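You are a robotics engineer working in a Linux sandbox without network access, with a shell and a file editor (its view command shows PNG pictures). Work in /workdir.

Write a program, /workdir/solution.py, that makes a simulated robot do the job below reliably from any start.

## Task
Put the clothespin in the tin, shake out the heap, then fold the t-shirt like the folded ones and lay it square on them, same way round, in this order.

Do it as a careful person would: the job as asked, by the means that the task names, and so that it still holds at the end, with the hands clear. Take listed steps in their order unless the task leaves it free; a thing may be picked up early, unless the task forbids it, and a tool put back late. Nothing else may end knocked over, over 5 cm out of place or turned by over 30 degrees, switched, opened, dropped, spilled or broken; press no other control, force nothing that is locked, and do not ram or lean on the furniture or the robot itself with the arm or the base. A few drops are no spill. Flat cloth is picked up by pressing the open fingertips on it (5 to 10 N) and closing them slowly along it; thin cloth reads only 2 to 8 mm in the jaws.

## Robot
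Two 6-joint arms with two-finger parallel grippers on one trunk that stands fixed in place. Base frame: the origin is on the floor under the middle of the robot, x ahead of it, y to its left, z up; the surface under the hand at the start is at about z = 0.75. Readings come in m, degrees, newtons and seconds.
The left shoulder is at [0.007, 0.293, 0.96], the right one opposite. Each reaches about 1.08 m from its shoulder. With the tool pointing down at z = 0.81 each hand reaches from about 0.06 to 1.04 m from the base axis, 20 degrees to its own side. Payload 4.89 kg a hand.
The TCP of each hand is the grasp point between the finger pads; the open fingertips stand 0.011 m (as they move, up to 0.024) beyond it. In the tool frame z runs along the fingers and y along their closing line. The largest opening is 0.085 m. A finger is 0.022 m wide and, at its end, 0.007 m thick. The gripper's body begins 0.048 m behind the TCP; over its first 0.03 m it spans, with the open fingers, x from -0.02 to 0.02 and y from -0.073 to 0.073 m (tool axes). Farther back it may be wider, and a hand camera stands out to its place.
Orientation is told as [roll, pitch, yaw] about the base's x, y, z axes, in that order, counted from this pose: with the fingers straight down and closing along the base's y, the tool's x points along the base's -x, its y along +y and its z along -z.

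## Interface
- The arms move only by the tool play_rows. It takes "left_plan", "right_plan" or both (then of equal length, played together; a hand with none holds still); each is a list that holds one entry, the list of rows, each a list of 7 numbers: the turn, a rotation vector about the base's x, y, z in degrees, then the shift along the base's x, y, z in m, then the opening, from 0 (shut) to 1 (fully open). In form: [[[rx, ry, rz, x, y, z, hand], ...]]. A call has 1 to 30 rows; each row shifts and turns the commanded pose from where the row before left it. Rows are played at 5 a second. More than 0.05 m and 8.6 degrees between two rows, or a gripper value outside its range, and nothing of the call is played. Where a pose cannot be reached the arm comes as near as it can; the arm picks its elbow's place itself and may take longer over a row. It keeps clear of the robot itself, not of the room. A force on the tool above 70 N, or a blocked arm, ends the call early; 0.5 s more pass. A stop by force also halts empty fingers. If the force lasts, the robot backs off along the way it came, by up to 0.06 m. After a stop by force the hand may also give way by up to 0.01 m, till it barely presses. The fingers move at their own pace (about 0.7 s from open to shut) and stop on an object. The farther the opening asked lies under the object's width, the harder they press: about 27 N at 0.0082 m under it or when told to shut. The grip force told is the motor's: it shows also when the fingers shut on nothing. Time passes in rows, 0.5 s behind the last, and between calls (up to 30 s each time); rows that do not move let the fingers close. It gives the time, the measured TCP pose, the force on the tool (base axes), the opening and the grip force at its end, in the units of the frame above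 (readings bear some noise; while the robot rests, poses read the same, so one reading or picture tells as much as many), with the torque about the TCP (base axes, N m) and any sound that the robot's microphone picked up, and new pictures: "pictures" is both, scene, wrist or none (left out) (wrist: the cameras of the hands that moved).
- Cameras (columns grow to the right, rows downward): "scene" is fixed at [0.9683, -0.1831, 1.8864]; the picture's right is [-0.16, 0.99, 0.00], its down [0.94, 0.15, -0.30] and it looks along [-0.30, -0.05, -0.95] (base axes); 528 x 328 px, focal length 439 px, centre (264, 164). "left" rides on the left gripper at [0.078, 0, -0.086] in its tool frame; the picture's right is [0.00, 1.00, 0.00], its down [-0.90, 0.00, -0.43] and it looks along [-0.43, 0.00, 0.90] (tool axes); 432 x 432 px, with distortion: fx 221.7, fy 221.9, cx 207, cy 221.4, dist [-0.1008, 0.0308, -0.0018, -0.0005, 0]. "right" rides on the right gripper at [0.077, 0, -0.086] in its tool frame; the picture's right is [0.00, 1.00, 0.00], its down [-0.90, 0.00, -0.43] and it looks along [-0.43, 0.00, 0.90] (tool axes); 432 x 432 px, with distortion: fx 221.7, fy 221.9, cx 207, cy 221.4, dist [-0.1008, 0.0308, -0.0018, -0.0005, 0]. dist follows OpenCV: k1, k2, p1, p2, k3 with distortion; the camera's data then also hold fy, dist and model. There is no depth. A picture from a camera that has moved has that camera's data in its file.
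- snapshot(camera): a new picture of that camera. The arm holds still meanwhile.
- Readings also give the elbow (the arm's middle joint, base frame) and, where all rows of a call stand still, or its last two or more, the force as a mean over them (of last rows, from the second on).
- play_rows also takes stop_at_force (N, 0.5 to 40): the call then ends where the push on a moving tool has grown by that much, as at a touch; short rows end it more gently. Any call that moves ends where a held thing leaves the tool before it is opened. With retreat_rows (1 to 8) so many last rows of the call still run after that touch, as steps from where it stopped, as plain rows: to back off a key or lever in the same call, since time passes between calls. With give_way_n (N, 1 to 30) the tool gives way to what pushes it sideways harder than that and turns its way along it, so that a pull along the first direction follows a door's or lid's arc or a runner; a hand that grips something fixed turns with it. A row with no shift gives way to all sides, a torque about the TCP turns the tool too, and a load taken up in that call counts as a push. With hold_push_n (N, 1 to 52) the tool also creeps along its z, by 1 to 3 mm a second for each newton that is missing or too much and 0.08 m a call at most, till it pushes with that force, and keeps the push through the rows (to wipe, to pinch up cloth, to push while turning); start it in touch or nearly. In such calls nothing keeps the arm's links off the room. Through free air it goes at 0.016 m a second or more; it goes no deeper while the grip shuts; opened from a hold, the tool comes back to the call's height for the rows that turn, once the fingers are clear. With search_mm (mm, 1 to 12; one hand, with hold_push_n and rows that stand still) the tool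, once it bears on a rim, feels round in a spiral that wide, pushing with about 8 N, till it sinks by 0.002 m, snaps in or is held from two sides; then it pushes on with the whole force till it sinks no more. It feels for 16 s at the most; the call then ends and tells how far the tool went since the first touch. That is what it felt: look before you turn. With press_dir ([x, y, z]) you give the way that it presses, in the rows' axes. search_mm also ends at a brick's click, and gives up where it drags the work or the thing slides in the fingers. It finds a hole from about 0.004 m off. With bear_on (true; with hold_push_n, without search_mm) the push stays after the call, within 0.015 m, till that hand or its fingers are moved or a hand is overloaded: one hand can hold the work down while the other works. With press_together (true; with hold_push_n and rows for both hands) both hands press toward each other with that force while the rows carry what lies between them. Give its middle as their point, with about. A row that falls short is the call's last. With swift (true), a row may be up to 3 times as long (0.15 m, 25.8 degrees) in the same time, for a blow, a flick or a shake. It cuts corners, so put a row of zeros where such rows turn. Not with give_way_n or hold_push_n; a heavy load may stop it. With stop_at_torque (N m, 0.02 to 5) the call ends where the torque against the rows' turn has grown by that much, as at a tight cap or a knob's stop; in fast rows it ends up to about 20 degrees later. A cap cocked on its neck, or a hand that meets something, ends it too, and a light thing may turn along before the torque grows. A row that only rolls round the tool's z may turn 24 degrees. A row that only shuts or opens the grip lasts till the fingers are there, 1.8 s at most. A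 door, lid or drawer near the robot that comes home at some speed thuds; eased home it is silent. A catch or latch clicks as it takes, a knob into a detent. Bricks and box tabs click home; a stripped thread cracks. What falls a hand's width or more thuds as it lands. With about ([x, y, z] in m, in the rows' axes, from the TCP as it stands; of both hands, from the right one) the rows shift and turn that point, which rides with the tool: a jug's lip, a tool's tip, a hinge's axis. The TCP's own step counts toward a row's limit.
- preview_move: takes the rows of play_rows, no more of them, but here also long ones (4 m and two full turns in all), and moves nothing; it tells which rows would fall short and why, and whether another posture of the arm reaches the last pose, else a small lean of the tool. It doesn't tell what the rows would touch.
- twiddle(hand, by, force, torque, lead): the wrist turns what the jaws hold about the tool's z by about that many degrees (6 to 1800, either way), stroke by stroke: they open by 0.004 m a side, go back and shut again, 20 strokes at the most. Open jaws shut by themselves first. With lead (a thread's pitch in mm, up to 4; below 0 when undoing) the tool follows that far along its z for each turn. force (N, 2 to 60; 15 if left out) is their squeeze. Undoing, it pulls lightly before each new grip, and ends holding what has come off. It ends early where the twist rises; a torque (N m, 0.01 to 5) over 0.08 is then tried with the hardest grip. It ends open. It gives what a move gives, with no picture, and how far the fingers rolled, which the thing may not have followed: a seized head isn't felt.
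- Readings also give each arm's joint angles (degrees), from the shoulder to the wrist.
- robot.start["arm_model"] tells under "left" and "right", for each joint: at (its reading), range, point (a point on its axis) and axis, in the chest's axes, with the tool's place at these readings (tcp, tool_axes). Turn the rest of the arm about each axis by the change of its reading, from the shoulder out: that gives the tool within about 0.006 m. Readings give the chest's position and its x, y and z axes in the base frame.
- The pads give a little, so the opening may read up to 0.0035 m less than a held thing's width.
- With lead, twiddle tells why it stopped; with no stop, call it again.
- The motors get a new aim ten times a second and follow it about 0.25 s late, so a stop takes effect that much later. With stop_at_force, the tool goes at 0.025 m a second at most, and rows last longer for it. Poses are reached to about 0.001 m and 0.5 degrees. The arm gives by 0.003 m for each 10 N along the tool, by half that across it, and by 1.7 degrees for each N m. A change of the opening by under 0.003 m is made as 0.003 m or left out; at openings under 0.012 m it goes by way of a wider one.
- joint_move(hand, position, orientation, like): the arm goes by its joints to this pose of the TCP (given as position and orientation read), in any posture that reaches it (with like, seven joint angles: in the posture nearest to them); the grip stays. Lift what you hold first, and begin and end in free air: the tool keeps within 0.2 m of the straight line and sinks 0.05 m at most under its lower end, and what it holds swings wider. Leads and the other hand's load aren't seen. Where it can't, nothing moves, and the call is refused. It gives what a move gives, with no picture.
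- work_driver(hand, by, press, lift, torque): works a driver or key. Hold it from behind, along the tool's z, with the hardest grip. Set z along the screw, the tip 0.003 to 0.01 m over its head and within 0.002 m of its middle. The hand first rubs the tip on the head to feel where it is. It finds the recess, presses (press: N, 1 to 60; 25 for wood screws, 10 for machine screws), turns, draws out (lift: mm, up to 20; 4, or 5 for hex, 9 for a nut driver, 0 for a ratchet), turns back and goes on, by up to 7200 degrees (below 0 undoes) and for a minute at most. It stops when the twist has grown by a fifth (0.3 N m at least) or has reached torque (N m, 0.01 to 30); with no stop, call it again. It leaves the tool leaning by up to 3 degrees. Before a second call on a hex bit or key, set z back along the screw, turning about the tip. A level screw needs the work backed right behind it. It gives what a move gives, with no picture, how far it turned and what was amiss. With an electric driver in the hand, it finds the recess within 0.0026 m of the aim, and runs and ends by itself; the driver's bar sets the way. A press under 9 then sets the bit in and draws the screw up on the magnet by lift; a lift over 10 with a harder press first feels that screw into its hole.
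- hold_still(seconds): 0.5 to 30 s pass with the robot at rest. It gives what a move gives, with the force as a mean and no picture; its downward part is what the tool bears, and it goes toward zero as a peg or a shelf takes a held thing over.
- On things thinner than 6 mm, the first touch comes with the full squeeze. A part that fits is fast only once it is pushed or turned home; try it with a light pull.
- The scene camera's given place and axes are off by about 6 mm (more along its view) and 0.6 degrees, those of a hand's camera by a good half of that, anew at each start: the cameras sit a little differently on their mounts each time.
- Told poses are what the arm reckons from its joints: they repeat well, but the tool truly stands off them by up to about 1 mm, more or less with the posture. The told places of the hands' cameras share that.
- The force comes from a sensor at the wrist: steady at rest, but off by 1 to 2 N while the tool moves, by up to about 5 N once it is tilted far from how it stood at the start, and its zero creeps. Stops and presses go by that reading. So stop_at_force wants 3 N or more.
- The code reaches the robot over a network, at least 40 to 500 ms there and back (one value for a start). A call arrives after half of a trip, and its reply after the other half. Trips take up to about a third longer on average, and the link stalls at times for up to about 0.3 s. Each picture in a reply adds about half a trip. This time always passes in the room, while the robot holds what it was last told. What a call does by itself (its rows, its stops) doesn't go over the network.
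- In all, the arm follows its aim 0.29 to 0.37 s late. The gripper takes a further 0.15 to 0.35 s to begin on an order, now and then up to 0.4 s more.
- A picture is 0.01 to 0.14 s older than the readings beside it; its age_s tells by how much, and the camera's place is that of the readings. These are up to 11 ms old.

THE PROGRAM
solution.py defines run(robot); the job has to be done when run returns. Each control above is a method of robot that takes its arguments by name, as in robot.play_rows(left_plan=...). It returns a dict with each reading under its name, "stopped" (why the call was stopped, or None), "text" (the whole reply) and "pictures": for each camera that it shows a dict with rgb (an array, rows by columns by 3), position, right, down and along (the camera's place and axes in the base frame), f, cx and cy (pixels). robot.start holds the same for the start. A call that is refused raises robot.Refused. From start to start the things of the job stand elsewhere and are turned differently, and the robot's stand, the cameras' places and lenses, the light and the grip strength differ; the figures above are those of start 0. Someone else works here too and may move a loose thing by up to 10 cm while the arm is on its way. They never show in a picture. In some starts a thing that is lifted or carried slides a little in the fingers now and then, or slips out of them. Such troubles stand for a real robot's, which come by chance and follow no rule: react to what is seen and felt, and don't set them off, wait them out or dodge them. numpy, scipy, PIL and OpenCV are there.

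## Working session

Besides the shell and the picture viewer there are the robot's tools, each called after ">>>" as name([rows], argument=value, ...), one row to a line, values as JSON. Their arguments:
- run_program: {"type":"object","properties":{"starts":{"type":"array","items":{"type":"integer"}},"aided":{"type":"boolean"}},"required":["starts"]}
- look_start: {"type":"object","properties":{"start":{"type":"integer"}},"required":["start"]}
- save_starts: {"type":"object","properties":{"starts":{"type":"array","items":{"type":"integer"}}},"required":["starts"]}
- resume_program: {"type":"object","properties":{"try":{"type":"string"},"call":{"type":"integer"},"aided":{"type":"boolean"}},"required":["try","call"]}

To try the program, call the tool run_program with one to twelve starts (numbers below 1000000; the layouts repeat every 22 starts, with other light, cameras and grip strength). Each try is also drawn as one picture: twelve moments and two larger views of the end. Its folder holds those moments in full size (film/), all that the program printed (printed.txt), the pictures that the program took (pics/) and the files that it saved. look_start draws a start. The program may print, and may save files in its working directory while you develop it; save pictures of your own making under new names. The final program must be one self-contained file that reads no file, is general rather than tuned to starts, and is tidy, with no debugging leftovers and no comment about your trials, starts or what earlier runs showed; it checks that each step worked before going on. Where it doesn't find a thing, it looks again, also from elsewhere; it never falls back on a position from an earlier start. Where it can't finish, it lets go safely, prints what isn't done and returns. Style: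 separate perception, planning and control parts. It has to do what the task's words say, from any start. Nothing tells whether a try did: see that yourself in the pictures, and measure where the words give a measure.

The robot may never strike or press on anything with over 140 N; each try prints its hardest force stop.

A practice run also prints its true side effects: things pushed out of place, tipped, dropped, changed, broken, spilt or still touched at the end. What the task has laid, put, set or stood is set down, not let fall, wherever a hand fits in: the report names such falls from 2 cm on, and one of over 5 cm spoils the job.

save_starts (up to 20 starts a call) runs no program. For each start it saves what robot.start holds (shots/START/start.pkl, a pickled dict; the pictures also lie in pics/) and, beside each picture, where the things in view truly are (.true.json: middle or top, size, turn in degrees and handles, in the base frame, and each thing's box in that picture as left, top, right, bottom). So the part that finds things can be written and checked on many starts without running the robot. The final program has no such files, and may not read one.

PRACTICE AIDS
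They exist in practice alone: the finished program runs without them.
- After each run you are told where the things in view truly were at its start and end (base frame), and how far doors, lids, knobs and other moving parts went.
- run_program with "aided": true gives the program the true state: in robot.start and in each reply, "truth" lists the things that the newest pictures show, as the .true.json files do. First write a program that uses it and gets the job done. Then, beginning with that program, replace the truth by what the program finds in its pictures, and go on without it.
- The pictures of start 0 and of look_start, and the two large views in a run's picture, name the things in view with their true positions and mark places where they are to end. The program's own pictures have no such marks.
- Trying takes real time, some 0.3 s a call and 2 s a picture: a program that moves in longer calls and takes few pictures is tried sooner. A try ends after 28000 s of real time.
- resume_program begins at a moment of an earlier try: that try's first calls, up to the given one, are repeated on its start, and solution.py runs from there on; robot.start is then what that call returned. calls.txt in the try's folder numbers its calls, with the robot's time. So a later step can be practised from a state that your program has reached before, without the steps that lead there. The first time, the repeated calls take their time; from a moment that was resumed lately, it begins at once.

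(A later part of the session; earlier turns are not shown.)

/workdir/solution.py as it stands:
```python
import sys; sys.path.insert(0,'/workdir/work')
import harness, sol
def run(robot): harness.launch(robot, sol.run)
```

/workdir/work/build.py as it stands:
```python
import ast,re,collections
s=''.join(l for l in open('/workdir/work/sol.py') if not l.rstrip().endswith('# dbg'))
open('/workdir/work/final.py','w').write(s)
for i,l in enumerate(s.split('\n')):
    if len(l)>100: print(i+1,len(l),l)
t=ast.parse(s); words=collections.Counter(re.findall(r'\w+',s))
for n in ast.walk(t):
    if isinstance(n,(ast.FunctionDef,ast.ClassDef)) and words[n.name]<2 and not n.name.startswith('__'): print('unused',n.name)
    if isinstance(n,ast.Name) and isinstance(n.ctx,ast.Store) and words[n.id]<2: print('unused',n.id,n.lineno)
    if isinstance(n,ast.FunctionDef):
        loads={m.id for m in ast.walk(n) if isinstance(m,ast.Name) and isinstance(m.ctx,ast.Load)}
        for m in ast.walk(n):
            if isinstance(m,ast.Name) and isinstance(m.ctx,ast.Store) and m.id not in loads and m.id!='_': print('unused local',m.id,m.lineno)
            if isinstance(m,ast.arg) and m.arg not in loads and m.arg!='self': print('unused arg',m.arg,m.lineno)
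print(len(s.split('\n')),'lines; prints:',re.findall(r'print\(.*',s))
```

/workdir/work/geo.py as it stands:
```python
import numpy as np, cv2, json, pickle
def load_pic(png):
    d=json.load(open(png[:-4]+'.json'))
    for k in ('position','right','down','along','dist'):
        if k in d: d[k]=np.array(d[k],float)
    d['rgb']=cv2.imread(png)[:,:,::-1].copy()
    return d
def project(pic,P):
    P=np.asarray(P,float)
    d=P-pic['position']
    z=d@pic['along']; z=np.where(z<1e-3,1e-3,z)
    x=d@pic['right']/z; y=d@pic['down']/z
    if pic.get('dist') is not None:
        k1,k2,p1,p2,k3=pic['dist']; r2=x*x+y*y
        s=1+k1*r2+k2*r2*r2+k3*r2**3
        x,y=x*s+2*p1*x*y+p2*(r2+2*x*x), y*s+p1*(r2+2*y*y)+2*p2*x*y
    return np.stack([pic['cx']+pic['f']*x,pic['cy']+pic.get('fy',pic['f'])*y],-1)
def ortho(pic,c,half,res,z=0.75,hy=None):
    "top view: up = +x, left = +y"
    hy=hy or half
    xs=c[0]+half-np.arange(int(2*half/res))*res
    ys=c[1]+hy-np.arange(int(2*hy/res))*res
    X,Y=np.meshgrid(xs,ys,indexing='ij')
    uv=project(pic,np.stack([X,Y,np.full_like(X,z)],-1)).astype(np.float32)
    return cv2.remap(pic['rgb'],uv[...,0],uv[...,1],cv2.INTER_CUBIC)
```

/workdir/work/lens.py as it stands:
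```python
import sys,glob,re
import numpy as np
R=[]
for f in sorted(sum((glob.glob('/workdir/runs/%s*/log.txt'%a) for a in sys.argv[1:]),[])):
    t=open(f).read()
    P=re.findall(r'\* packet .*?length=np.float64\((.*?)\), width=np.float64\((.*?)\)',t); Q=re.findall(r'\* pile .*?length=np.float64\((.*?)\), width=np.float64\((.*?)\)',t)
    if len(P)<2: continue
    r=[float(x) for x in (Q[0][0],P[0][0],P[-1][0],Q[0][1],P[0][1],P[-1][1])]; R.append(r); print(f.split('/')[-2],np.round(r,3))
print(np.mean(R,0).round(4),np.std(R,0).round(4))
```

>>> run_program(starts=[397,378,377,376,379,381,384,389,391,392,394,395])

```text
start 397: the program ran to its end; ended at 344 s after 186 calls; force stops 0; side effects: none; picture: runs/078_start397/film.png
truly, at the start (base frame, m): clothespin middle [0.676, -0.416, 0.758], turned 114.0 degrees; peg tin top [0.867, -0.736, 0.754], turned -91.0 degrees; blue t-shirt middle [0.644, -0.066, 0.782], its own corners (two of the hem, then the upper outer ends) [[0.648, -0.145, 0.751], [0.64, -0.073, 0.751], [0.742, -0.017, 0.751], [0.567, -0.121, 0.751]], the middle of its top edge [0.667, 0.018, 0.755], 21% lying open; sponge middle [0.82, 0.05, 0.766]; folded t-shirt middle [0.66, -0.756, 0.781], turned -89.0 degrees; folded t-shirt middle [0.659, -0.765, 0.76], turned -92.0 degrees
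truly, at the end (base frame, m): clothespin middle [0.867, -0.737, 0.762], turned 90.0 degrees; peg tin top [0.867, -0.736, 0.754], turned -91.0 degrees; blue t-shirt middle [0.647, -0.751, 0.806], its own corners (two of the hem, then the upper outer ends) [[0.701, -0.729, 0.802], [0.698, -0.777, 0.798], [0.685, -0.816, 0.805], [0.67, -0.748, 0.797]], the middle of its top edge [0.777, -0.745, 0.788], 30% lying open

start 378: the program ran to its end; ended at 279 s after 218 calls; force stops 0; side effects: none; picture: runs/078_start378/film.png
truly, at the start (base frame, m): clothespin middle [0.363, 0.117, 0.758], turned 118.0 degrees; peg tin top [0.554, -0.137, 0.754], turned -88.0 degrees; blue t-shirt middle [0.297, 0.602, 0.782], its own corners (two of the hem, then the upper outer ends) [[0.306, 0.524, 0.751], [0.293, 0.595, 0.751], [0.392, 0.657, 0.751], [0.223, 0.543, 0.751]], the middle of its top edge [0.315, 0.687, 0.755], 21% lying open; sponge middle [0.52, 0.65, 0.766]; pencil middle [0.6, 0.56, 0.754], turned -2.0 degrees; rose stem middle [0.63, 0.47, 0.752], turned 0.0 degrees; rose stem middle [0.63, 0.505, 0.752], turned 2.0 degrees; tin middle [0.554, -0.137, 0.767], turned -88.0 degrees; wide three-petal cone middle [0.732, -0.104, 0.768], its own corners [[0.697, -0.07, 0.766], [0.705, -0.143, 0.759], [0.723, -0.143, 0.78], [0.758, -0.098, 0.753]], 49% lying open; paper offcut middle [0.651, 0.633, 0.75], its own corners [[0.631, 0.64, 0.75], [0.647, 0.603, 0.75], [0.65, 0.602, 0.75], [0.67, 0.658, 0.75]], 100% lying open; flattened three-petal cone middle [0.809, -0.014, 0.762], its own corners [[0.801, 0.007, 0.751], [0.774, -0.042, 0.75], [0.86, -0.058, 0.755], [0.805, 0.008, 0.753]], 62% lying open; narrow three-petal cone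 middle [0.729, -0.186, 0.777], its own corners [[0.703, -0.157, 0.752], [0.717, -0.224, 0.752], [0.754, -0.214, 0.752], [0.76, -0.159, 0.751]], 67% lying open; paper square middle [0.72, 0.36, 0.751], its own corners [[0.667, 0.406, 0.75], [0.674, 0.307, 0.751], [0.773, 0.313, 0.75], [0.766, 0.413, 0.751]], 100% lying open; folded t-shirt middle [0.349, -0.218, 0.781], turned -94.0 degrees
truly, at the end (base frame, m): clothespin middle [0.555, -0.137, 0.762], turned 92.0 degrees; peg tin top [0.554, -0.137, 0.754], turned -88.0 degrees; blue t-shirt middle [0.328, -0.202, 0.806], its own corners (two of the hem, then the upper outer ends) [[0.386, -0.176, 0.805], [0.381, -0.246, 0.803], [0.333, -0.258, 0.803], [0.36, -0.144, 0.806]], the middle of its top edge [0.452, -0.215, 0.781], 31% lying open; glue nozzle middle [0.78, -0.545, 0.919], turned to 120.0 degrees (shut 0.0, open 120.0); rose stem middle [0.63, 0.47, 0.752], turned 0.0 degrees; glue bottle collar middle [0.78, -0.545, 0.9], turned -128.0 degrees; rose stem middle [0.63, 0.505, 0.752], turned 2.0 degrees; pencil middle [0.6, 0.56, 0.754], turned -2.0 degrees; paper square middle [0.72, 0.36, 0.751], its own corners [[0.666, 0.406, 0.75], [0.674, 0.306, 0.751], [0.773, 0.313, 0.75], [0.766, 0.413, 0.751]], 100% lying open; glue bottle middle [0.78, -0.545, 0.827], turned -128.0 degrees; sponge middle [0.52, 0.65, 0.766]; folded t-shirt middle [0.334, -0.202, 0.781], turned -94.0 degrees; tin middle [0.554, -0.137, 0.767], turned -88.0 degrees; folded t-shirt middle [0.334, -0.208, 0.76], turned -95.0 degrees; paper offcut middle [0.651, 0.633, 0.75], its own corners [[0.631, 0.64, 0.75], [0.647, 0.603, 0.75], [0.65, 0.602, 0.75], [0.67, 0.658, 0.75]], 100% lying open; narrow three-petal cone middle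 [0.729, -0.186, 0.777], its own corners [[0.703, -0.157, 0.752], [0.717, -0.224, 0.752], [0.754, -0.214, 0.752], [0.76, -0.159, 0.751]], 67% lying open
truly, parts that move: glue nozzle turns from 0 (shut) to 120 (open) degrees: 120 at the start, 120 to 120 on the way, 120 at the end

start 377: the program ran to its end; ended at 290 s after 192 calls; force stops 0; side effects: none; picture: runs/078_start377/film.png
truly, at the start (base frame, m): clothespin middle [0.339, -0.027, 0.758], turned -178.0 degrees; peg tin top [0.568, -0.342, 0.754], turned -79.0 degrees; blue t-shirt middle [0.319, 0.332, 0.782], its own corners (two of the hem, then the upper outer ends) [[0.346, 0.257, 0.751], [0.318, 0.325, 0.751], [0.4, 0.407, 0.751], [0.261, 0.258, 0.751]], the middle of its top edge [0.317, 0.419, 0.755], 21% lying open; sponge middle [0.52, 0.45, 0.766]; pencil middle [0.6, 0.36, 0.754], turned -2.0 degrees; paper offcut middle [0.651, 0.433, 0.75], its own corners [[0.631, 0.44, 0.75], [0.647, 0.403, 0.75], [0.65, 0.402, 0.75], [0.67, 0.458, 0.75]], 100% lying open; rose stem middle [0.63, 0.305, 0.752], turned 2.0 degrees; rose stem middle [0.63, 0.27, 0.752], turned 0.0 degrees; paper offcut middle [0.757, 0.412, 0.75], its own corners [[0.727, 0.401, 0.75], [0.729, 0.398, 0.75], [0.77, 0.396, 0.75], [0.773, 0.439, 0.75]], 100% lying open; tin middle [0.568, -0.342, 0.767], turned -79.0 degrees; wide three-petal cone middle [0.732, -0.304, 0.768], its own corners [[0.697, -0.27, 0.766], [0.704, -0.343, 0.759], [0.723, -0.343, 0.78], [0.758, -0.298, 0.753]], 49% lying open; paper offcut middle [0.808, 0.366, 0.75], its own corners [[0.783, 0.384, 0.75], [0.817, 0.335, 0.75], [0.82, 0.337, 0.75], [0.825, 0.378, 0.75]], 100% lying open; paper square middle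 [0.72, 0.16, 0.751], its own corners [[0.667, 0.206, 0.75], [0.674, 0.107, 0.751], [0.773, 0.113, 0.75], [0.766, 0.213, 0.751]], 100% lying open; flattened three-petal cone middle [0.809, -0.214, 0.762], its own corners [[0.801, -0.193, 0.751], [0.774, -0.242, 0.75], [0.86, -0.258, 0.755], [0.805, -0.192, 0.753]], 62% lying open; paper calyx middle [0.86, -0.04, 0.766], its own corners [[0.838, -0.019, 0.75], [0.834, -0.054, 0.75], [0.865, -0.07, 0.75], [0.873, -0.013, 0.75]], 100% lying open; hot glue stick middle [0.92, 0.504, 0.878], slid to 0.0 (shut 0.0, open 0.07)
truly, at the end (base frame, m): clothespin middle [0.569, -0.34, 0.762], turned 101.0 degrees; peg tin top [0.568, -0.342, 0.754], turned -79.0 degrees; blue t-shirt middle [0.348, -0.366, 0.804], its own corners (two of the hem, then the upper outer ends) [[0.389, -0.315, 0.797], [0.398, -0.398, 0.798], [0.39, -0.414, 0.802], [0.383, -0.316, 0.808]], the middle of its top edge [0.473, -0.35, 0.776], 32% lying open; sponge middle [0.52, 0.45, 0.766]; tin middle [0.568, -0.342, 0.767], turned -79.0 degrees; pencil middle [0.6, 0.36, 0.754], turned -2.0 degrees; folded t-shirt middle [0.351, -0.363, 0.781], turned -79.0 degrees; paper offcut middle [0.651, 0.433, 0.75], its own corners [[0.631, 0.44, 0.75], [0.647, 0.403, 0.75], [0.65, 0.402, 0.75], [0.67, 0.458, 0.75]], 100% lying open; rose stem middle [0.63, 0.305, 0.752], turned 2.0 degrees; folded t-shirt middle [0.354, -0.357, 0.76], turned -80.0 degrees; rose stem middle [0.63, 0.27, 0.752], turned 0.0 degrees; narrow three-petal cone middle [0.729, -0.386, 0.777], its own corners [[0.703, -0.357, 0.752], [0.717, -0.424, 0.752], [0.754, -0.414, 0.752], [0.759, -0.359, 0.751]], 67% lying open; wide three-petal cone middle [0.732, -0.304, 0.768], its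 own corners [[0.697, -0.27, 0.766], [0.704, -0.343, 0.759], [0.723, -0.343, 0.78], [0.758, -0.298, 0.753]], 49% lying open; wide two-petal cone middle [0.796, -0.436, 0.761], its own corners [[0.766, -0.428, 0.773], [0.786, -0.463, 0.751], [0.797, -0.47, 0.765], [0.814, -0.421, 0.754]], 47% lying open; paper offcut middle [0.808, 0.366, 0.75], its own corners [[0.783, 0.384, 0.75], [0.817, 0.335, 0.75], [0.82, 0.337, 0.75], [0.825, 0.378, 0.75]], 100% lying open; paper square middle [0.72, 0.16, 0.751], its own corners [[0.666, 0.206, 0.75], [0.674, 0.106, 0.751], [0.774, 0.114, 0.75], [0.766, 0.213, 0.751]], 100% lying open
truly, parts that move: hot glue stick slides from 0 (shut) to 70 (open) mm: 0 at the start, 0 to 0 on the way, 0 at the end; glue gun switch slides from 0 (shut) to 9 (open) mm: 0 at the start, 0 to 0 on the way, 0 at the end

start 376: the program ran to its end; ended at 303 s after 178 calls; force stops 0; side effects: none; picture: runs/078_start376/film.png
truly, at the start (base frame, m): clothespin middle [0.665, -0.111, 0.758], turned -148.0 degrees; peg tin top [0.868, -0.422, 0.754], turned -77.0 degrees; blue t-shirt middle [0.642, 0.311, 0.782], its own corners (two of the hem, then the upper outer ends) [[0.645, 0.232, 0.751], [0.638, 0.304, 0.751], [0.741, 0.358, 0.751], [0.564, 0.258, 0.751]], the middle of its top edge [0.666, 0.394, 0.755], 20% lying open; sponge middle [0.82, 0.35, 0.766]; folded t-shirt middle [0.653, -0.455, 0.781], turned -87.0 degrees; folded t-shirt middle [0.655, -0.461, 0.76], turned -89.0 degrees; pencil middle [0.9, 0.26, 0.754], turned -2.0 degrees; tin middle [0.868, -0.422, 0.767], turned -77.0 degrees; paper offcut middle [0.951, 0.333, 0.75], its own corners [[0.931, 0.34, 0.75], [0.947, 0.303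, 0.75], [0.95, 0.302, 0.75], [0.97, 0.358, 0.75]], 100% lying open; rose stem middle [0.93, 0.205, 0.752], turned 2.0 degrees; rose stem middle [0.93, 0.17, 0.752], turned 0.0 degrees
truly, at the end (base frame, m): clothespin middle [0.864, -0.421, 0.762], turned -76.0 degrees; peg tin top [0.868, -0.422, 0.754], turned -77.0 degrees; blue t-shirt middle [0.632, -0.446, 0.806], its own corners (two of the hem, then the upper outer ends) [[0.685, -0.416, 0.801], [0.675, -0.489, 0.804], [0.676, -0.453, 0.796], [0.687, -0.395, 0.8]], the middle of its top edge [0.76, -0.442, 0.788], 31% lying open; folded t-shirt middle [0.643, -0.442, 0.781], turned -87.0 degrees; folded t-shirt middle [0.646, -0.444, 0.76], turned -88.0 degrees; sponge middle [0.82, 0.35, 0.766]

start 379: the program ran to its end; ended at 279 s after 161 calls; force stops 0; side effects: none; picture: runs/078_start379/film.png
truly, at the start (base frame, m): clothespin middle [0.476, 0.046, 0.758], turned 74.0 degrees; peg tin top [0.71, -0.3, 0.754], turned -90.0 degrees; blue t-shirt middle [0.459, 0.399, 0.782], its own corners (two of the hem, then the upper outer ends) [[0.465, 0.32, 0.751], [0.455, 0.392, 0.751], [0.556, 0.45, 0.751], [0.383, 0.342, 0.751]], the middle of its top edge [0.48, 0.483, 0.755], 21% lying open; sponge middle [0.67, 0.5, 0.766]; pencil middle [0.75, 0.41, 0.754], turned -2.0 degrees; folded t-shirt middle [0.513, -0.322, 0.781], turned -88.0 degrees; paper offcut middle [0.801, 0.483, 0.75], its own corners [[0.781, 0.49, 0.75], [0.797, 0.453, 0.75], [0.8, 0.452, 0.75], [0.82, 0.508, 0.75]], 100% lying open; rose stem middle [0.78, 0.355, 0.752], turned 2.0 degrees; folded t-shirt middle [0.512, -0.33, 0.76], turned -91.0 degrees; tin middle [0.71, -0.3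, 0.767], turned -90.0 degrees; rose stem middle [0.78, 0.32, 0.752], turned 0.0 degrees
truly, at the end (base frame, m): clothespin middle [0.711, -0.302, 0.762], turned 90.0 degrees; peg tin top [0.71, -0.3, 0.754], turned -90.0 degrees; blue t-shirt middle [0.507, -0.325, 0.805], its own corners (two of the hem, then the upper outer ends) [[0.562, -0.282, 0.799], [0.564, -0.361, 0.798], [0.545, -0.362, 0.804], [0.554, -0.286, 0.808]], the middle of its top edge [0.631, -0.333, 0.786], 31% lying open; folded t-shirt middle [0.513, -0.322, 0.781], turned -88.0 degrees; folded t-shirt middle [0.512, -0.33, 0.76], turned -91.0 degrees; sponge middle [0.67, 0.5, 0.766]; tin middle [0.71, -0.3, 0.767], turned -90.0 degrees; pencil middle [0.75, 0.41, 0.754], turned -2.0 degrees; rose stem middle [0.78, 0.355, 0.752], turned 2.0 degrees; rose stem middle [0.78, 0.32, 0.752], turned 0.0 degrees
truly, parts that move: glue gun trigger slides from 0 (shut) to 12 (open) mm: -0 at the start, -0 to -0 on the way, -0 at the end

start 381: the program ran to its end; ended at 215 s after 161 calls; force stops 0; side effects: none; picture: runs/078_start381/film.png
truly, at the start (base frame, m): clothespin middle [0.558, -0.155, 0.758], turned -164.0 degrees; peg tin top [0.765, -0.46, 0.754], turned -96.0 degrees; blue t-shirt middle [0.519, 0.247, 0.782], its own corners (two of the hem, then the upper outer ends) [[0.545, 0.172, 0.751], [0.518, 0.24, 0.751], [0.601, 0.321, 0.751], [0.46, 0.174, 0.751]], the middle of its top edge [0.519, 0.334, 0.755], 21% lying open; sponge middle [0.72, 0.35, 0.766]; pencil middle [0.8, 0.26, 0.754], turned -2.0 degrees; rose stem middle [0.83, 0.205, 0.752], turned 2.0 degrees; rose stem middle [0.83, 0.17, 0.752], turned 0.0 degrees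; paper offcut middle [0.851, 0.333, 0.75], its own corners [[0.831, 0.34, 0.75], [0.847, 0.303, 0.75], [0.85, 0.302, 0.75], [0.87, 0.358, 0.75]], 100% lying open; folded t-shirt middle [0.561, -0.478, 0.781], turned -86.0 degrees; folded t-shirt middle [0.563, -0.484, 0.76], turned -89.0 degrees; paper square middle [0.92, 0.06, 0.751], its own corners [[0.867, 0.106, 0.75], [0.874, 0.007, 0.751], [0.973, 0.013, 0.75], [0.966, 0.113, 0.751]], 100% lying open; paper offcut middle [0.956, 0.312, 0.75], its own corners [[0.927, 0.301, 0.75], [0.929, 0.298, 0.75], [0.97, 0.296, 0.75], [0.973, 0.339, 0.75]], 100% lying open; tin middle [0.765, -0.46, 0.767], turned -96.0 degrees; paper offcut middle [1.008, 0.266, 0.75], its own corners [[0.983, 0.284, 0.75], [1.017, 0.235, 0.75], [1.02, 0.237, 0.75], [1.025, 0.278, 0.75]], 100% lying open
truly, at the end (base frame, m): clothespin middle [0.767, -0.463, 0.762], turned -95.0 degrees; peg tin top [0.765, -0.46, 0.754], turned -96.0 degrees; blue t-shirt middle [0.556, -0.481, 0.804], its own corners (two of the hem, then the upper outer ends) [[0.619, -0.437, 0.797], [0.596, -0.547, 0.804], [0.59, -0.525, 0.803], [0.608, -0.448, 0.802]], the middle of its top edge [0.682, -0.478, 0.781], 32% lying open; folded t-shirt middle [0.561, -0.478, 0.781], turned -86.0 degrees; folded t-shirt middle [0.563, -0.484, 0.76], turned -89.0 degrees; sponge middle [0.72, 0.35, 0.766]; tin middle [0.765, -0.46, 0.767], turned -96.0 degrees; pencil middle [0.8, 0.26, 0.754], turned -2.0 degrees

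start 384: the program ran to its end; ended at 257 s after 172 calls; force stops 0; side effects: none; picture: runs/078_start384/film.png
truly, at the start (base frame, m): clothespin middle [0.725, -0.177, 0.758], turned 77.0 degrees; peg tin top [0.908, -0.502, 0.754], turned -90.0 degrees; blue t-shirt middle [0.669, 0.162, 0.782], its own corners (two of the hem, then the upper outer ends) [[0.691, 0.085, 0.751], [0.667, 0.154, 0.751], [0.755, 0.231, 0.751], [0.606, 0.092, 0.751]], the middle of its top edge [0.674, 0.248, 0.755], 21% lying open; sponge middle [0.87, 0.3, 0.766]; folded t-shirt middle [0.691, -0.535, 0.781], turned -89.0 degrees; pencil middle [0.95, 0.21, 0.754], turned -2.0 degrees
truly, at the end (base frame, m): clothespin middle [0.905, -0.497, 0.762], turned 90.0 degrees; peg tin top [0.908, -0.502, 0.754], turned -90.0 degrees; blue t-shirt middle [0.67, -0.523, 0.805], its own corners (two of the hem, then the upper outer ends) [[0.723, -0.492, 0.798], [0.718, -0.561, 0.797], [0.71, -0.595, 0.801], [0.712, -0.546, 0.799]], the middle of its top edge [0.801, -0.518, 0.791], 31% lying open; folded t-shirt middle [0.684, -0.519, 0.781], turned -90.0 degrees; folded t-shirt middle [0.683, -0.522, 0.76], turned -91.0 degrees

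start 389: the program ran to its end; ended at 239 s after 161 calls; force stops 0; side effects: none; picture: runs/078_start389/film.png
truly, at the start (base frame, m): clothespin middle [0.627, -0.093, 0.758], turned 98.0 degrees; peg tin top [0.814, -0.408, 0.754], turned -85.0 degrees; blue t-shirt middle [0.558, 0.277, 0.782], its own corners (two of the hem, then the upper outer ends) [[0.56, 0.198, 0.751], [0.554, 0.27, 0.751], [0.658, 0.324, 0.751], [0.479, 0.225, 0.751]], the middle of its top edge [0.583, 0.36, 0.755], 21% lying open; folded t-shirt middle [0.601, -0.344, 0.781], turned -82.0 degrees; folded t-shirt middle [0.603, -0.348, 0.76], turned -84.0 degrees; tin middle [0.814, -0.408, 0.767], turned -85.0 degrees
truly, at the end (base frame, m): clothespin middle [0.815, -0.407, 0.762], turned 96.0 degrees; peg tin top [0.814, -0.408, 0.754], turned -85.0 degrees; blue t-shirt middle [0.595, -0.347, 0.805], its own corners (two of the hem, then the upper outer ends) [[0.636, -0.308, 0.799], [0.648, -0.372, 0.797], [0.622, -0.385, 0.801], [0.645, -0.302, 0.793]], the middle of its top edge [0.721, -0.334, 0.786], 29% lying open; folded t-shirt middle [0.601, -0.344, 0.781], turned -82.0 degrees; folded t-shirt middle [0.603, -0.348, 0.76], turned -84.0 degrees; sponge middle [0.77, 0.4, 0.766]; tin middle [0.814, -0.408, 0.767], turned -85.0 degrees

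start 391: the program ran to its end; ended at 227 s after 174 calls; force stops 0; side effects: none; picture: runs/078_start391/film.png
truly, at the start (base frame, m): clothespin middle [0.586, -0.092, 0.758], turned -92.0 degrees; peg tin top [0.815, -0.361, 0.754], turned -95.0 degrees; blue t-shirt middle [0.546, 0.352, 0.782], its own corners (two of the hem, then the upper outer ends) [[0.547, 0.273, 0.751], [0.542, 0.346, 0.751], [0.647, 0.397, 0.751], [0.467, 0.301, 0.751]], the middle of its top edge [0.572, 0.435, 0.755], 21% lying open; sponge middle [0.77, 0.4, 0.766]; folded t-shirt middle [0.601, -0.438, 0.781], turned -88.0 degrees; folded t-shirt middle [0.6, -0.446, 0.76], turned -91.0 degrees; pencil middle [0.85, 0.31, 0.754], turned -2.0 degrees
truly, at the end (base frame, m): clothespin middle [0.814, -0.357, 0.762], turned -95.0 degrees; peg tin top [0.815, -0.361, 0.754], turned -95.0 degrees; blue t-shirt middle [0.592, -0.442, 0.807], its own corners (two of the hem, then the upper outer ends) [[0.655, -0.42, 0.802], [0.645, -0.487, 0.801], [0.609, -0.509, 0.802], [0.615, -0.412, 0.81]], the middle of its top edge [0.717, -0.443, 0.791], 30% lying open; folded t-shirt middle [0.601, -0.438, 0.781], turned -88.0 degrees; folded t-shirt middle [0.6, -0.446, 0.76], turned -91.0 degrees; sponge middle [0.77, 0.4, 0.766]; tin middle [0.815, -0.361, 0.767], turned -95.0 degrees

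start 392: the program ran to its end; ended at 227 s after 158 calls; force stops 0; side effects: none; picture: runs/078_start392/film.png
truly, at the start (base frame, m): clothespin middle [0.64, -0.034, 0.758], turned 44.0 degrees; peg tin top [0.857, -0.342, 0.754], turned -92.0 degrees; blue t-shirt middle [0.603, 0.37, 0.782], its own corners (two of the hem, then the upper outer ends) [[0.618, 0.292, 0.751], [0.601, 0.362, 0.751], [0.695, 0.432, 0.751], [0.534, 0.305, 0.751]], the middle of its top edge [0.615, 0.456, 0.755], 20% lying open; folded t-shirt middle [0.65, -0.32, 0.781], turned -94.0 degrees; folded t-shirt middle [0.648, -0.332, 0.76], turned -97.0 degrees; tin middle [0.857, -0.342, 0.767], turned -92.0 degrees
truly, at the end (base frame, m): clothespin middle [0.856, -0.337, 0.762], turned 88.0 degrees; peg tin top [0.857, -0.342, 0.754], turned -92.0 degrees; blue t-shirt middle [0.641, -0.317, 0.806], its own corners (two of the hem, then the upper outer ends) [[0.713, -0.29, 0.798], [0.689, -0.349, 0.8], [0.648, -0.388, 0.807], [0.673, -0.299, 0.804]], the middle of its top edge [0.767, -0.328, 0.792], 30% lying open; folded t-shirt middle [0.65, -0.32, 0.781], turned -94.0 degrees; folded t-shirt middle [0.648, -0.332, 0.76], turned -97.0 degrees; sponge middle [0.82, 0.45, 0.766]

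start 394: the program ran to its end; ended at 358 s after 184 calls; force stops 0; side effects: none; picture: runs/078_start394/film.png
truly, at the start (base frame, m): clothespin middle [0.441, 0.399, 0.758], turned -19.0 degrees; peg tin top [0.664, 0.12, 0.754], turned -93.0 degrees; blue t-shirt middle [0.401, 0.773, 0.782], its own corners (two of the hem, then the upper outer ends) [[0.413, 0.695, 0.751], [0.398, 0.766, 0.751], [0.495, 0.831, 0.751], [0.33, 0.712, 0.751]], the middle of its top edge [0.416, 0.859, 0.755], 21% lying open; folded t-shirt middle [0.447, 0.009, 0.781], turned -83.0 degrees; folded t-shirt middle [0.449, 0.004, 0.76], turned -86.0 degrees; rose stem middle [0.73, 0.67, 0.752], turned 0.0 degrees; rose stem middle [0.73, 0.705, 0.752], turned 2.0 degrees; pencil middle [0.7, 0.76, 0.754], turned -2.0 degrees
truly, at the end (base frame, m): clothespin middle [0.658, 0.114, 0.762], turned -93.0 degrees; peg tin top [0.664, 0.12, 0.754], turned -93.0 degrees; blue t-shirt middle [0.442, 0.012, 0.806], its own corners (two of the hem, then the upper outer ends) [[0.484, 0.051, 0.796], [0.471, -0.028, 0.803], [0.453, 0.0, 0.796], [0.483, 0.032, 0.792]], the middle of its top edge [0.569, 0.018, 0.776], 31% lying open; glue nozzle middle [0.88, -0.345, 0.919], turned to 120.0 degrees (shut 0.0, open 120.0); glue bottle collar middle [0.88, -0.345, 0.9], turned -128.0 degrees; tin middle [0.664, 0.12, 0.767], turned -93.0 degrees; glue bottle middle [0.88, -0.345, 0.827], turned -128.0 degrees
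truly, parts that move: glue nozzle turns from 0 (shut) to 120 (open) degrees: 120 at the start, 120 to 120 on the way, 120 at the end

start 395: the program ran to its end; ended at 198 s after 158 calls; force stops 0; side effects: none; picture: runs/078_start395/film.png
truly, at the start (base frame, m): clothespin middle [0.554, -0.205, 0.758], turned -13.0 degrees; peg tin top [0.769, -0.456, 0.754], turned -90.0 degrees; blue t-shirt middle [0.518, 0.18, 0.782], its own corners (two of the hem, then the upper outer ends) [[0.533, 0.102, 0.751], [0.516, 0.173, 0.751], [0.61, 0.241, 0.751], [0.449, 0.116, 0.751]], the middle of its top edge [0.531, 0.266, 0.755], 21% lying open; folded t-shirt middle [0.553, -0.428, 0.781], turned -86.0 degrees; folded t-shirt middle [0.555, -0.435, 0.76], turned -89.0 degrees; sponge middle [0.72, 0.3, 0.766]; pencil middle [0.8, 0.21, 0.754], turned -2.0 degrees; rose stem middle [0.83, 0.155, 0.752], turned 2.0 degrees; rose stem middle [0.83, 0.12, 0.752], turned 0.0 degrees; tin middle [0.769, -0.456, 0.767], turned -90.0 degrees; paper offcut middle [0.851, 0.283, 0.75], its own corners [[0.831, 0.291, 0.75], [0.847, 0.253, 0.75], [0.85, 0.252, 0.75], [0.87, 0.308, 0.75]], 100% lying open
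truly, at the end (base frame, m): clothespin middle [0.765, -0.458, 0.762], turned -90.0 degrees; peg tin top [0.769, -0.456, 0.754], turned -90.0 degrees; blue t-shirt middle [0.543, -0.434, 0.805], its own corners (two of the hem, then the upper outer ends) [[0.587, -0.388, 0.797], [0.598, -0.469, 0.798], [0.568, -0.449, 0.814], [0.587, -0.392, 0.801]], the middle of its top edge [0.672, -0.433, 0.789], 32% lying open; folded t-shirt middle [0.555, -0.435, 0.76], turned -89.0 degrees; sponge middle [0.72, 0.3, 0.766]; tin middle [0.769, -0.456, 0.767], turned -90.0 degrees
truly, parts that move: glue gun trigger slides from 0 (shut) to 12 (open) mm: -0 at the start, -0 to -0 on the way, -0 at the end
```

```bash
cd /workdir; python3 work/judge.py 078 | cut -c1-260; python3 work/lens.py 078 | tail -1; for d in runs/078*; do echo $d $(grep -c '\* area' $d/log.txt) $(grep '\* trouble' $d/log.txt | cut -c12-60 | tr '\n' ';') $(cat $d/printed.txt | head -3); done
```

```text
078_start376 178 calls | 0.235 x 0.182 fill 0.982 out 0.004 turn -3.1 misfit 0.015 pile 0.229 x 0.192 | 0.235 x 0.180 fill 0.990 out 0.005 turn -8.3  
078_start377 192 calls | 0.227 x 0.188 fill 0.994 out 0.006 turn -1.5 misfit 0.008 pile 0.227 x 0.191 | 0.228 x 0.188 fill 0.991 out 0.005 turn -4.3  
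078_start378 218 calls | 0.226 x 0.189 fill 0.980 out 0.006 turn 1.6 misfit 0.009 pile 0.227 x 0.189 | 0.227 x 0.189 fill 0.986 out 0.006 turn -7.4  
078_start379 161 calls | 0.223 x 0.186 fill 1.004 out 0.007 turn -2.1 misfit 0.010 pile 0.228 x 0.190  
078_start381 161 calls | 0.233 x 0.193 fill 0.959 out 0.006 turn 1.8 misfit 0.008 pile 0.229 x 0.191  
078_start384 172 calls | 0.228 x 0.186 fill 0.989 out 0.006 turn -0.8 misfit 0.004 pile 0.225 x 0.188 | 0.228 x 0.185 fill 0.989 out 0.005 turn -6.0  
078_start389 161 calls | 0.226 x 0.178 fill 0.985 out 0.004 turn -0.6 misfit 0.009 pile 0.227 x 0.189  
078_start391 174 calls | 0.223 x 0.188 fill 0.999 out 0.005 turn -2.3 misfit 0.010 pile 0.228 x 0.191  
078_start392 158 calls | 0.224 x 0.186 fill 0.990 out 0.006 turn -2.0 misfit 0.009 pile 0.227 x 0.189  
078_start394 184 calls | 0.229 x 0.188 fill 0.947 out 0.003 turn 3.5 misfit 0.015 pile 0.225 x 0.189  
078_start395 158 calls | 0.229 x 0.201 fill 0.975 out 0.004 turn -1.5 misfit 0.014 pile 0.229 x 0.192  
078_start397 186 calls | 0.224 x 0.181 fill 0.988 out 0.003 turn -0.2 misfit 0.009 pile 0.227 x 0.190 | 0.224 x 0.180 fill 1.000 out 0.004 turn -5.3  
[0.2271 0.2284 0.2273 0.1898 0.1817 0.1866] [0.0013 0.0046 0.0041 0.0012 0.0045 0.0055]
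runs/078_start376 3
runs/078_start377 3
runs/078_start378 3 : the fingers missed the clothespin;
runs/078_start379 3
runs/078_start381 3
runs/078_start384 3
runs/078_start389 3
runs/078_start391 3 : the fingers missed the clothespin;
runs/078_start392 3
runs/078_start394 4
runs/078_start395 3
runs/078_start397 3
```

View /workdir/work/o.png

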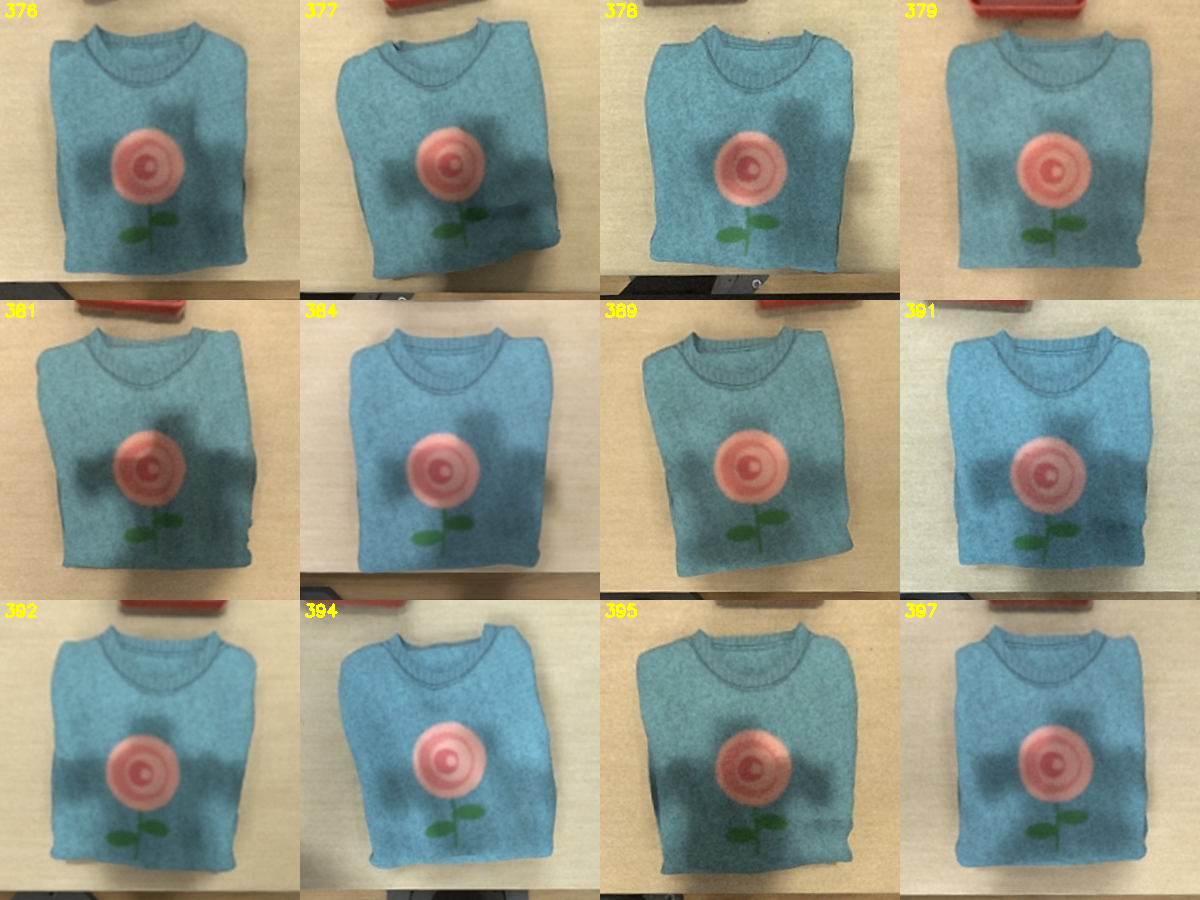

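```bash
cd /workdir; cp work/sol.py work/sol_v13.py; for s in 378 391; do n=$(grep -n 'trouble' runs/078_start$s/log.txt | head -1 | cut -d: -f1); sed -n "$((n-7)),$((n+22))p" runs/078_start$s/log.txt | grep -v preview | cut -c1-210; echo; done; python3 work/build.py; cp work/final.py solution.py; cp work/final.py work/final_2.py; grep -n 'print(\|dbg\|open(' solution.py; awk 'length>100' solution.py | wc -l
```

```text
#8 9.0 w2 n9 travel<approach<pick_peg L [0.52, 0.666, 1.06] [0, 0, 0] F[-0.1, -0.3, -0.4] o0.0851 R [0.363, 0.117, 0.854] [0, 0, -63] F[0.6, -0.2, 0.0] o0.0851 
#9 snapshot {'camera': 'right'} view<pick_peg<put_peg_in_tin
#10 11.0 w2 n2 pick_peg<put_peg_in_tin R [0.365, 0.117, 0.796] [0, 0, -63] F[0.5, -0.3, 0.0] o0.0445 
#11 12.6 w2 n1 pick_peg<put_peg_in_tin R [0.365, 0.117, 0.782] [0, 0, -63] F[-0.1, -0.5, 1.5] o0.0445 STOP stopped in row 1 (right hand): the force on the tool changed by as much as was asked; the commanded pos
      > stopped in row 1 (right hand): the force on the tool changed by as much as was asked; the commanded pose now lies on the row's line, as far along as the tool got
#12 14.3 w2 n1 pick_peg<put_peg_in_tin R [0.365, 0.117, 0.783] [0, 0, -63] F[-0.1, -0.5, 0.0] o0.0000 
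  * trouble: the fingers missed the clothespin
#13 16.2 w2 n6 let_go<done L [0.52, 0.666, 1.071] [0, 0, 0] F[-0.5, -0.3, -0.4] o0.0405 R [0.365, 0.117, 0.923] [0, 0, -63] F[0.8, -0.3, -0.6] o0.0401 
#15 18.9 w2 n4 travel<look<look L [0.52, 0.413, 1.061] [0, 0, 0] F[-0.1, -0.4, -0.1] o0.0851 R [0.62, -0.135, 0.985] [0, 7, 0] F[0.3, -0.7, -0.1] o0.0851 
#16 snapshot {'camera': 'right'} view<look<look<locate
#18 21.9 w2 n4 travel<look<look L [0.431, 0.118, 0.985] [0, 7, 0] F[-0.5, -0.5, -0.1] o0.0851 R [0.52, -0.433, 1.061] [0, 0, 0] F[0.6, 0.0, -0.4] o0.0847 
#19 snapshot {'camera': 'left'} view<look<look<locate
#21 25.8 w3 n9 travel<approach<pick_peg L [0.519, 0.671, 1.061] [0, 0, 0] F[-1.1, -0.5, -0.5] o0.0851 R [0.415, 0.12, 0.853] [0, 0, -48] F[0.5, 0.1, 0.3] o0.0847 
#22 snapshot {'camera': 'right'} view<pick_peg<put_peg_in_tin
#23 27.9 w2 n2 pick_peg<put_peg_in_tin R [0.418, 0.123, 0.796] [0, 0, -48] F[0.2, -0.2, 0.2] o0.0441 
#24 29.5 w1 n1 pick_peg<put_peg_in_tin R [0.419, 0.123, 0.775] [0, 0, -48] F[0.5, -0.3, 0.4] o0.0441 
#25 31.1 w1 n1 pick_peg<put_peg_in_tin R [0.419, 0.123, 0.777] [0, 0, -48] F[0.4, -0.4, -0.4] o0.0173 
#26 33.8 w4 n10 carry<put_peg_in_tin R [0.555, -0.136, 0.83] [0, 0, -88] F[0.3, 0.4, -0.2] o0.0173 
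#27 snapshot {'camera': 'right'} view<put_peg_in_tin<done
#28 36.7 w4 n2 put_peg_in_tin<done R [0.554, -0.137, 0.781] [0, 0, -88] F[0.3, -0.5, 0.1] o0.0167 
#29 38.0 w1 n1 put_peg_in_tin<done R [0.554, -0.137, 0.78] [0, 0, -88] F[0.2, -0.4, 0.7] o0.0319 
#30 39.2 w1 n2 put_peg_in_tin<done R [0.555, -0.136, 0.863] [0, 0, -88] F[0.3, -0.3, 0.1] o0.0319 
#32 41.6 w2 n7 travel<look<look L [0.52, 0.413, 1.06] [0, 0, 0] F[-0.6, -0.5, -0.5] o0.0851 R [0.622, -0.136, 0.985] [0, 7, 0] F[-0.2, -0.1, -0.2] o0.0851 
#33 snapshot {'camera': 'right'} view<look<look<locate

#6 snapshot {'camera': 'right'} view<look<look<locate
#8 8.5 w2 n7 travel<approach<pick_peg L [0.519, 0.459, 1.06] [0, 0, 0] F[0.5, 0.0, -0.1] o0.0853 R [0.586, -0.09, 0.854] [0, 0, -88] F[-0.5, 0.3, -0.5] o0.0853 
#9 snapshot {'camera': 'right'} view<pick_peg<put_peg_in_tin
#10 10.4 w1 n2 pick_peg<put_peg_in_tin R [0.59, -0.093, 0.797] [0, 0, -88] F[0.0, 0.4, -0.1] o0.0435 
#11 12.0 w1 n1 pick_peg<put_peg_in_tin R [0.59, -0.091, 0.774] [0, 0, -88] F[-0.1, 0.0, 0.6] o0.0435 
#12 13.5 w2 n1 pick_peg<put_peg_in_tin R [0.59, -0.091, 0.777] [1, 0, -88] F[-0.6, -0.2, -0.9] o0.0000 
  * trouble: the fingers missed the clothespin
#13 15.4 w2 n6 let_go<done L [0.519, 0.459, 1.072] [0, 0, 0] F[0.0, 0.3, -0.1] o0.0405 R [0.59, -0.092, 0.922] [1, 0, -88] F[-0.3, 0.1, -0.5] o0.0400 
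#15 17.7 w1 n6 travel<look<look L [0.52, 0.299, 1.061] [0, 0, 0] F[0.5, 0.0, 0.4] o0.0848 R [0.882, -0.359, 0.984] [0, 7, 0] F[0.1, 0.8, -0.1] o0.0853 
#16 snapshot {'camera': 'right'} view<look<look<locate
#18 20.6 w2 n4 travel<look<look L [0.52, 0.459, 1.06] [0, 0, 0] F[0.1, 0.1, 0.4] o0.0848 R [0.653, -0.09, 0.986] [0, 7, 0] F[0.4, -0.4, -0.5] o0.0853 
#19 snapshot {'camera': 'right'} view<look<look<locate
#21 23.9 w2 n7 travel<approach<pick_peg L [0.52, 0.395, 1.06] [0, 0, 0] F[0.5, 0.1, -0.1] o0.0848 R [0.541, -0.158, 0.853] [0, 0, -88] F[0.1, 0.3, 0.0] o0.0853 
#22 snapshot {'camera': 'right'} view<pick_peg<put_peg_in_tin
#23 25.7 w1 n2 pick_peg<put_peg_in_tin R [0.544, -0.16, 0.797] [0, 0, -89] F[-0.2, 0.0, 0.1] o0.0440 
#24 27.3 w2 n1 pick_peg<put_peg_in_tin R [0.544, -0.16, 0.775] [0, 0, -89] F[-0.1, 0.3, 0.4] o0.0440 
#25 28.9 w2 n1 pick_peg<put_peg_in_tin R [0.544, -0.16, 0.776] [0, 0, -88] F[-0.3, 0.4, -0.1] o0.0167 
#26 31.8 w6 n11 carry<put_peg_in_tin R [0.815, -0.36, 0.829] [0, 0, -96] F[-0.3, 0.2, -1.0] o0.0167 
#27 snapshot {'camera': 'right'} view<put_peg_in_tin<done
#28 34.5 w4 n2 put_peg_in_tin<done R [0.814, -0.358, 0.781] [0, 0, -96] F[0.5, -0.2, -0.5] o0.0167 
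#29 36.0 w1 n1 put_peg_in_tin<done R [0.814, -0.358, 0.781] [0, 0, -95] F[-0.2, -0.3, -0.9] o0.0321 
#30 37.1 w1 n2 put_peg_in_tin<done R [0.815, -0.359, 0.862] [0, 0, -96] F[-0.8, -0.5, -0.4] o0.0321 
#32 39.2 w2 n7 travel<look<look L [0.52, 0.3, 1.06] [0, 0, 0] F[0.4, 0.1, 0.2] o0.0848 R [0.881, -0.359, 0.985] [0, 7, 0] F[0.1, 0.8, 0.3] o0.0853 
#33 snapshot {'camera': 'right'} view<look<look<locate

unused run
1719 lines; prints: ['print(view, points):', 'print(view, points) is not None', 'print(view, points), False', 'print(f"Not done: {name} ({trouble}).")', 'print(f"Not done: {shirt}.")']
361:def find_print(view, points):
1557:            face_up = area(points) > 0.112 and find_print(view, points) is not None
1620:        chest, self.neat = find_print(view, points), False
1709:            print(f"Not done: {name} ({trouble}).")
1714:        print(f"Not done: {shirt}.")
0
```

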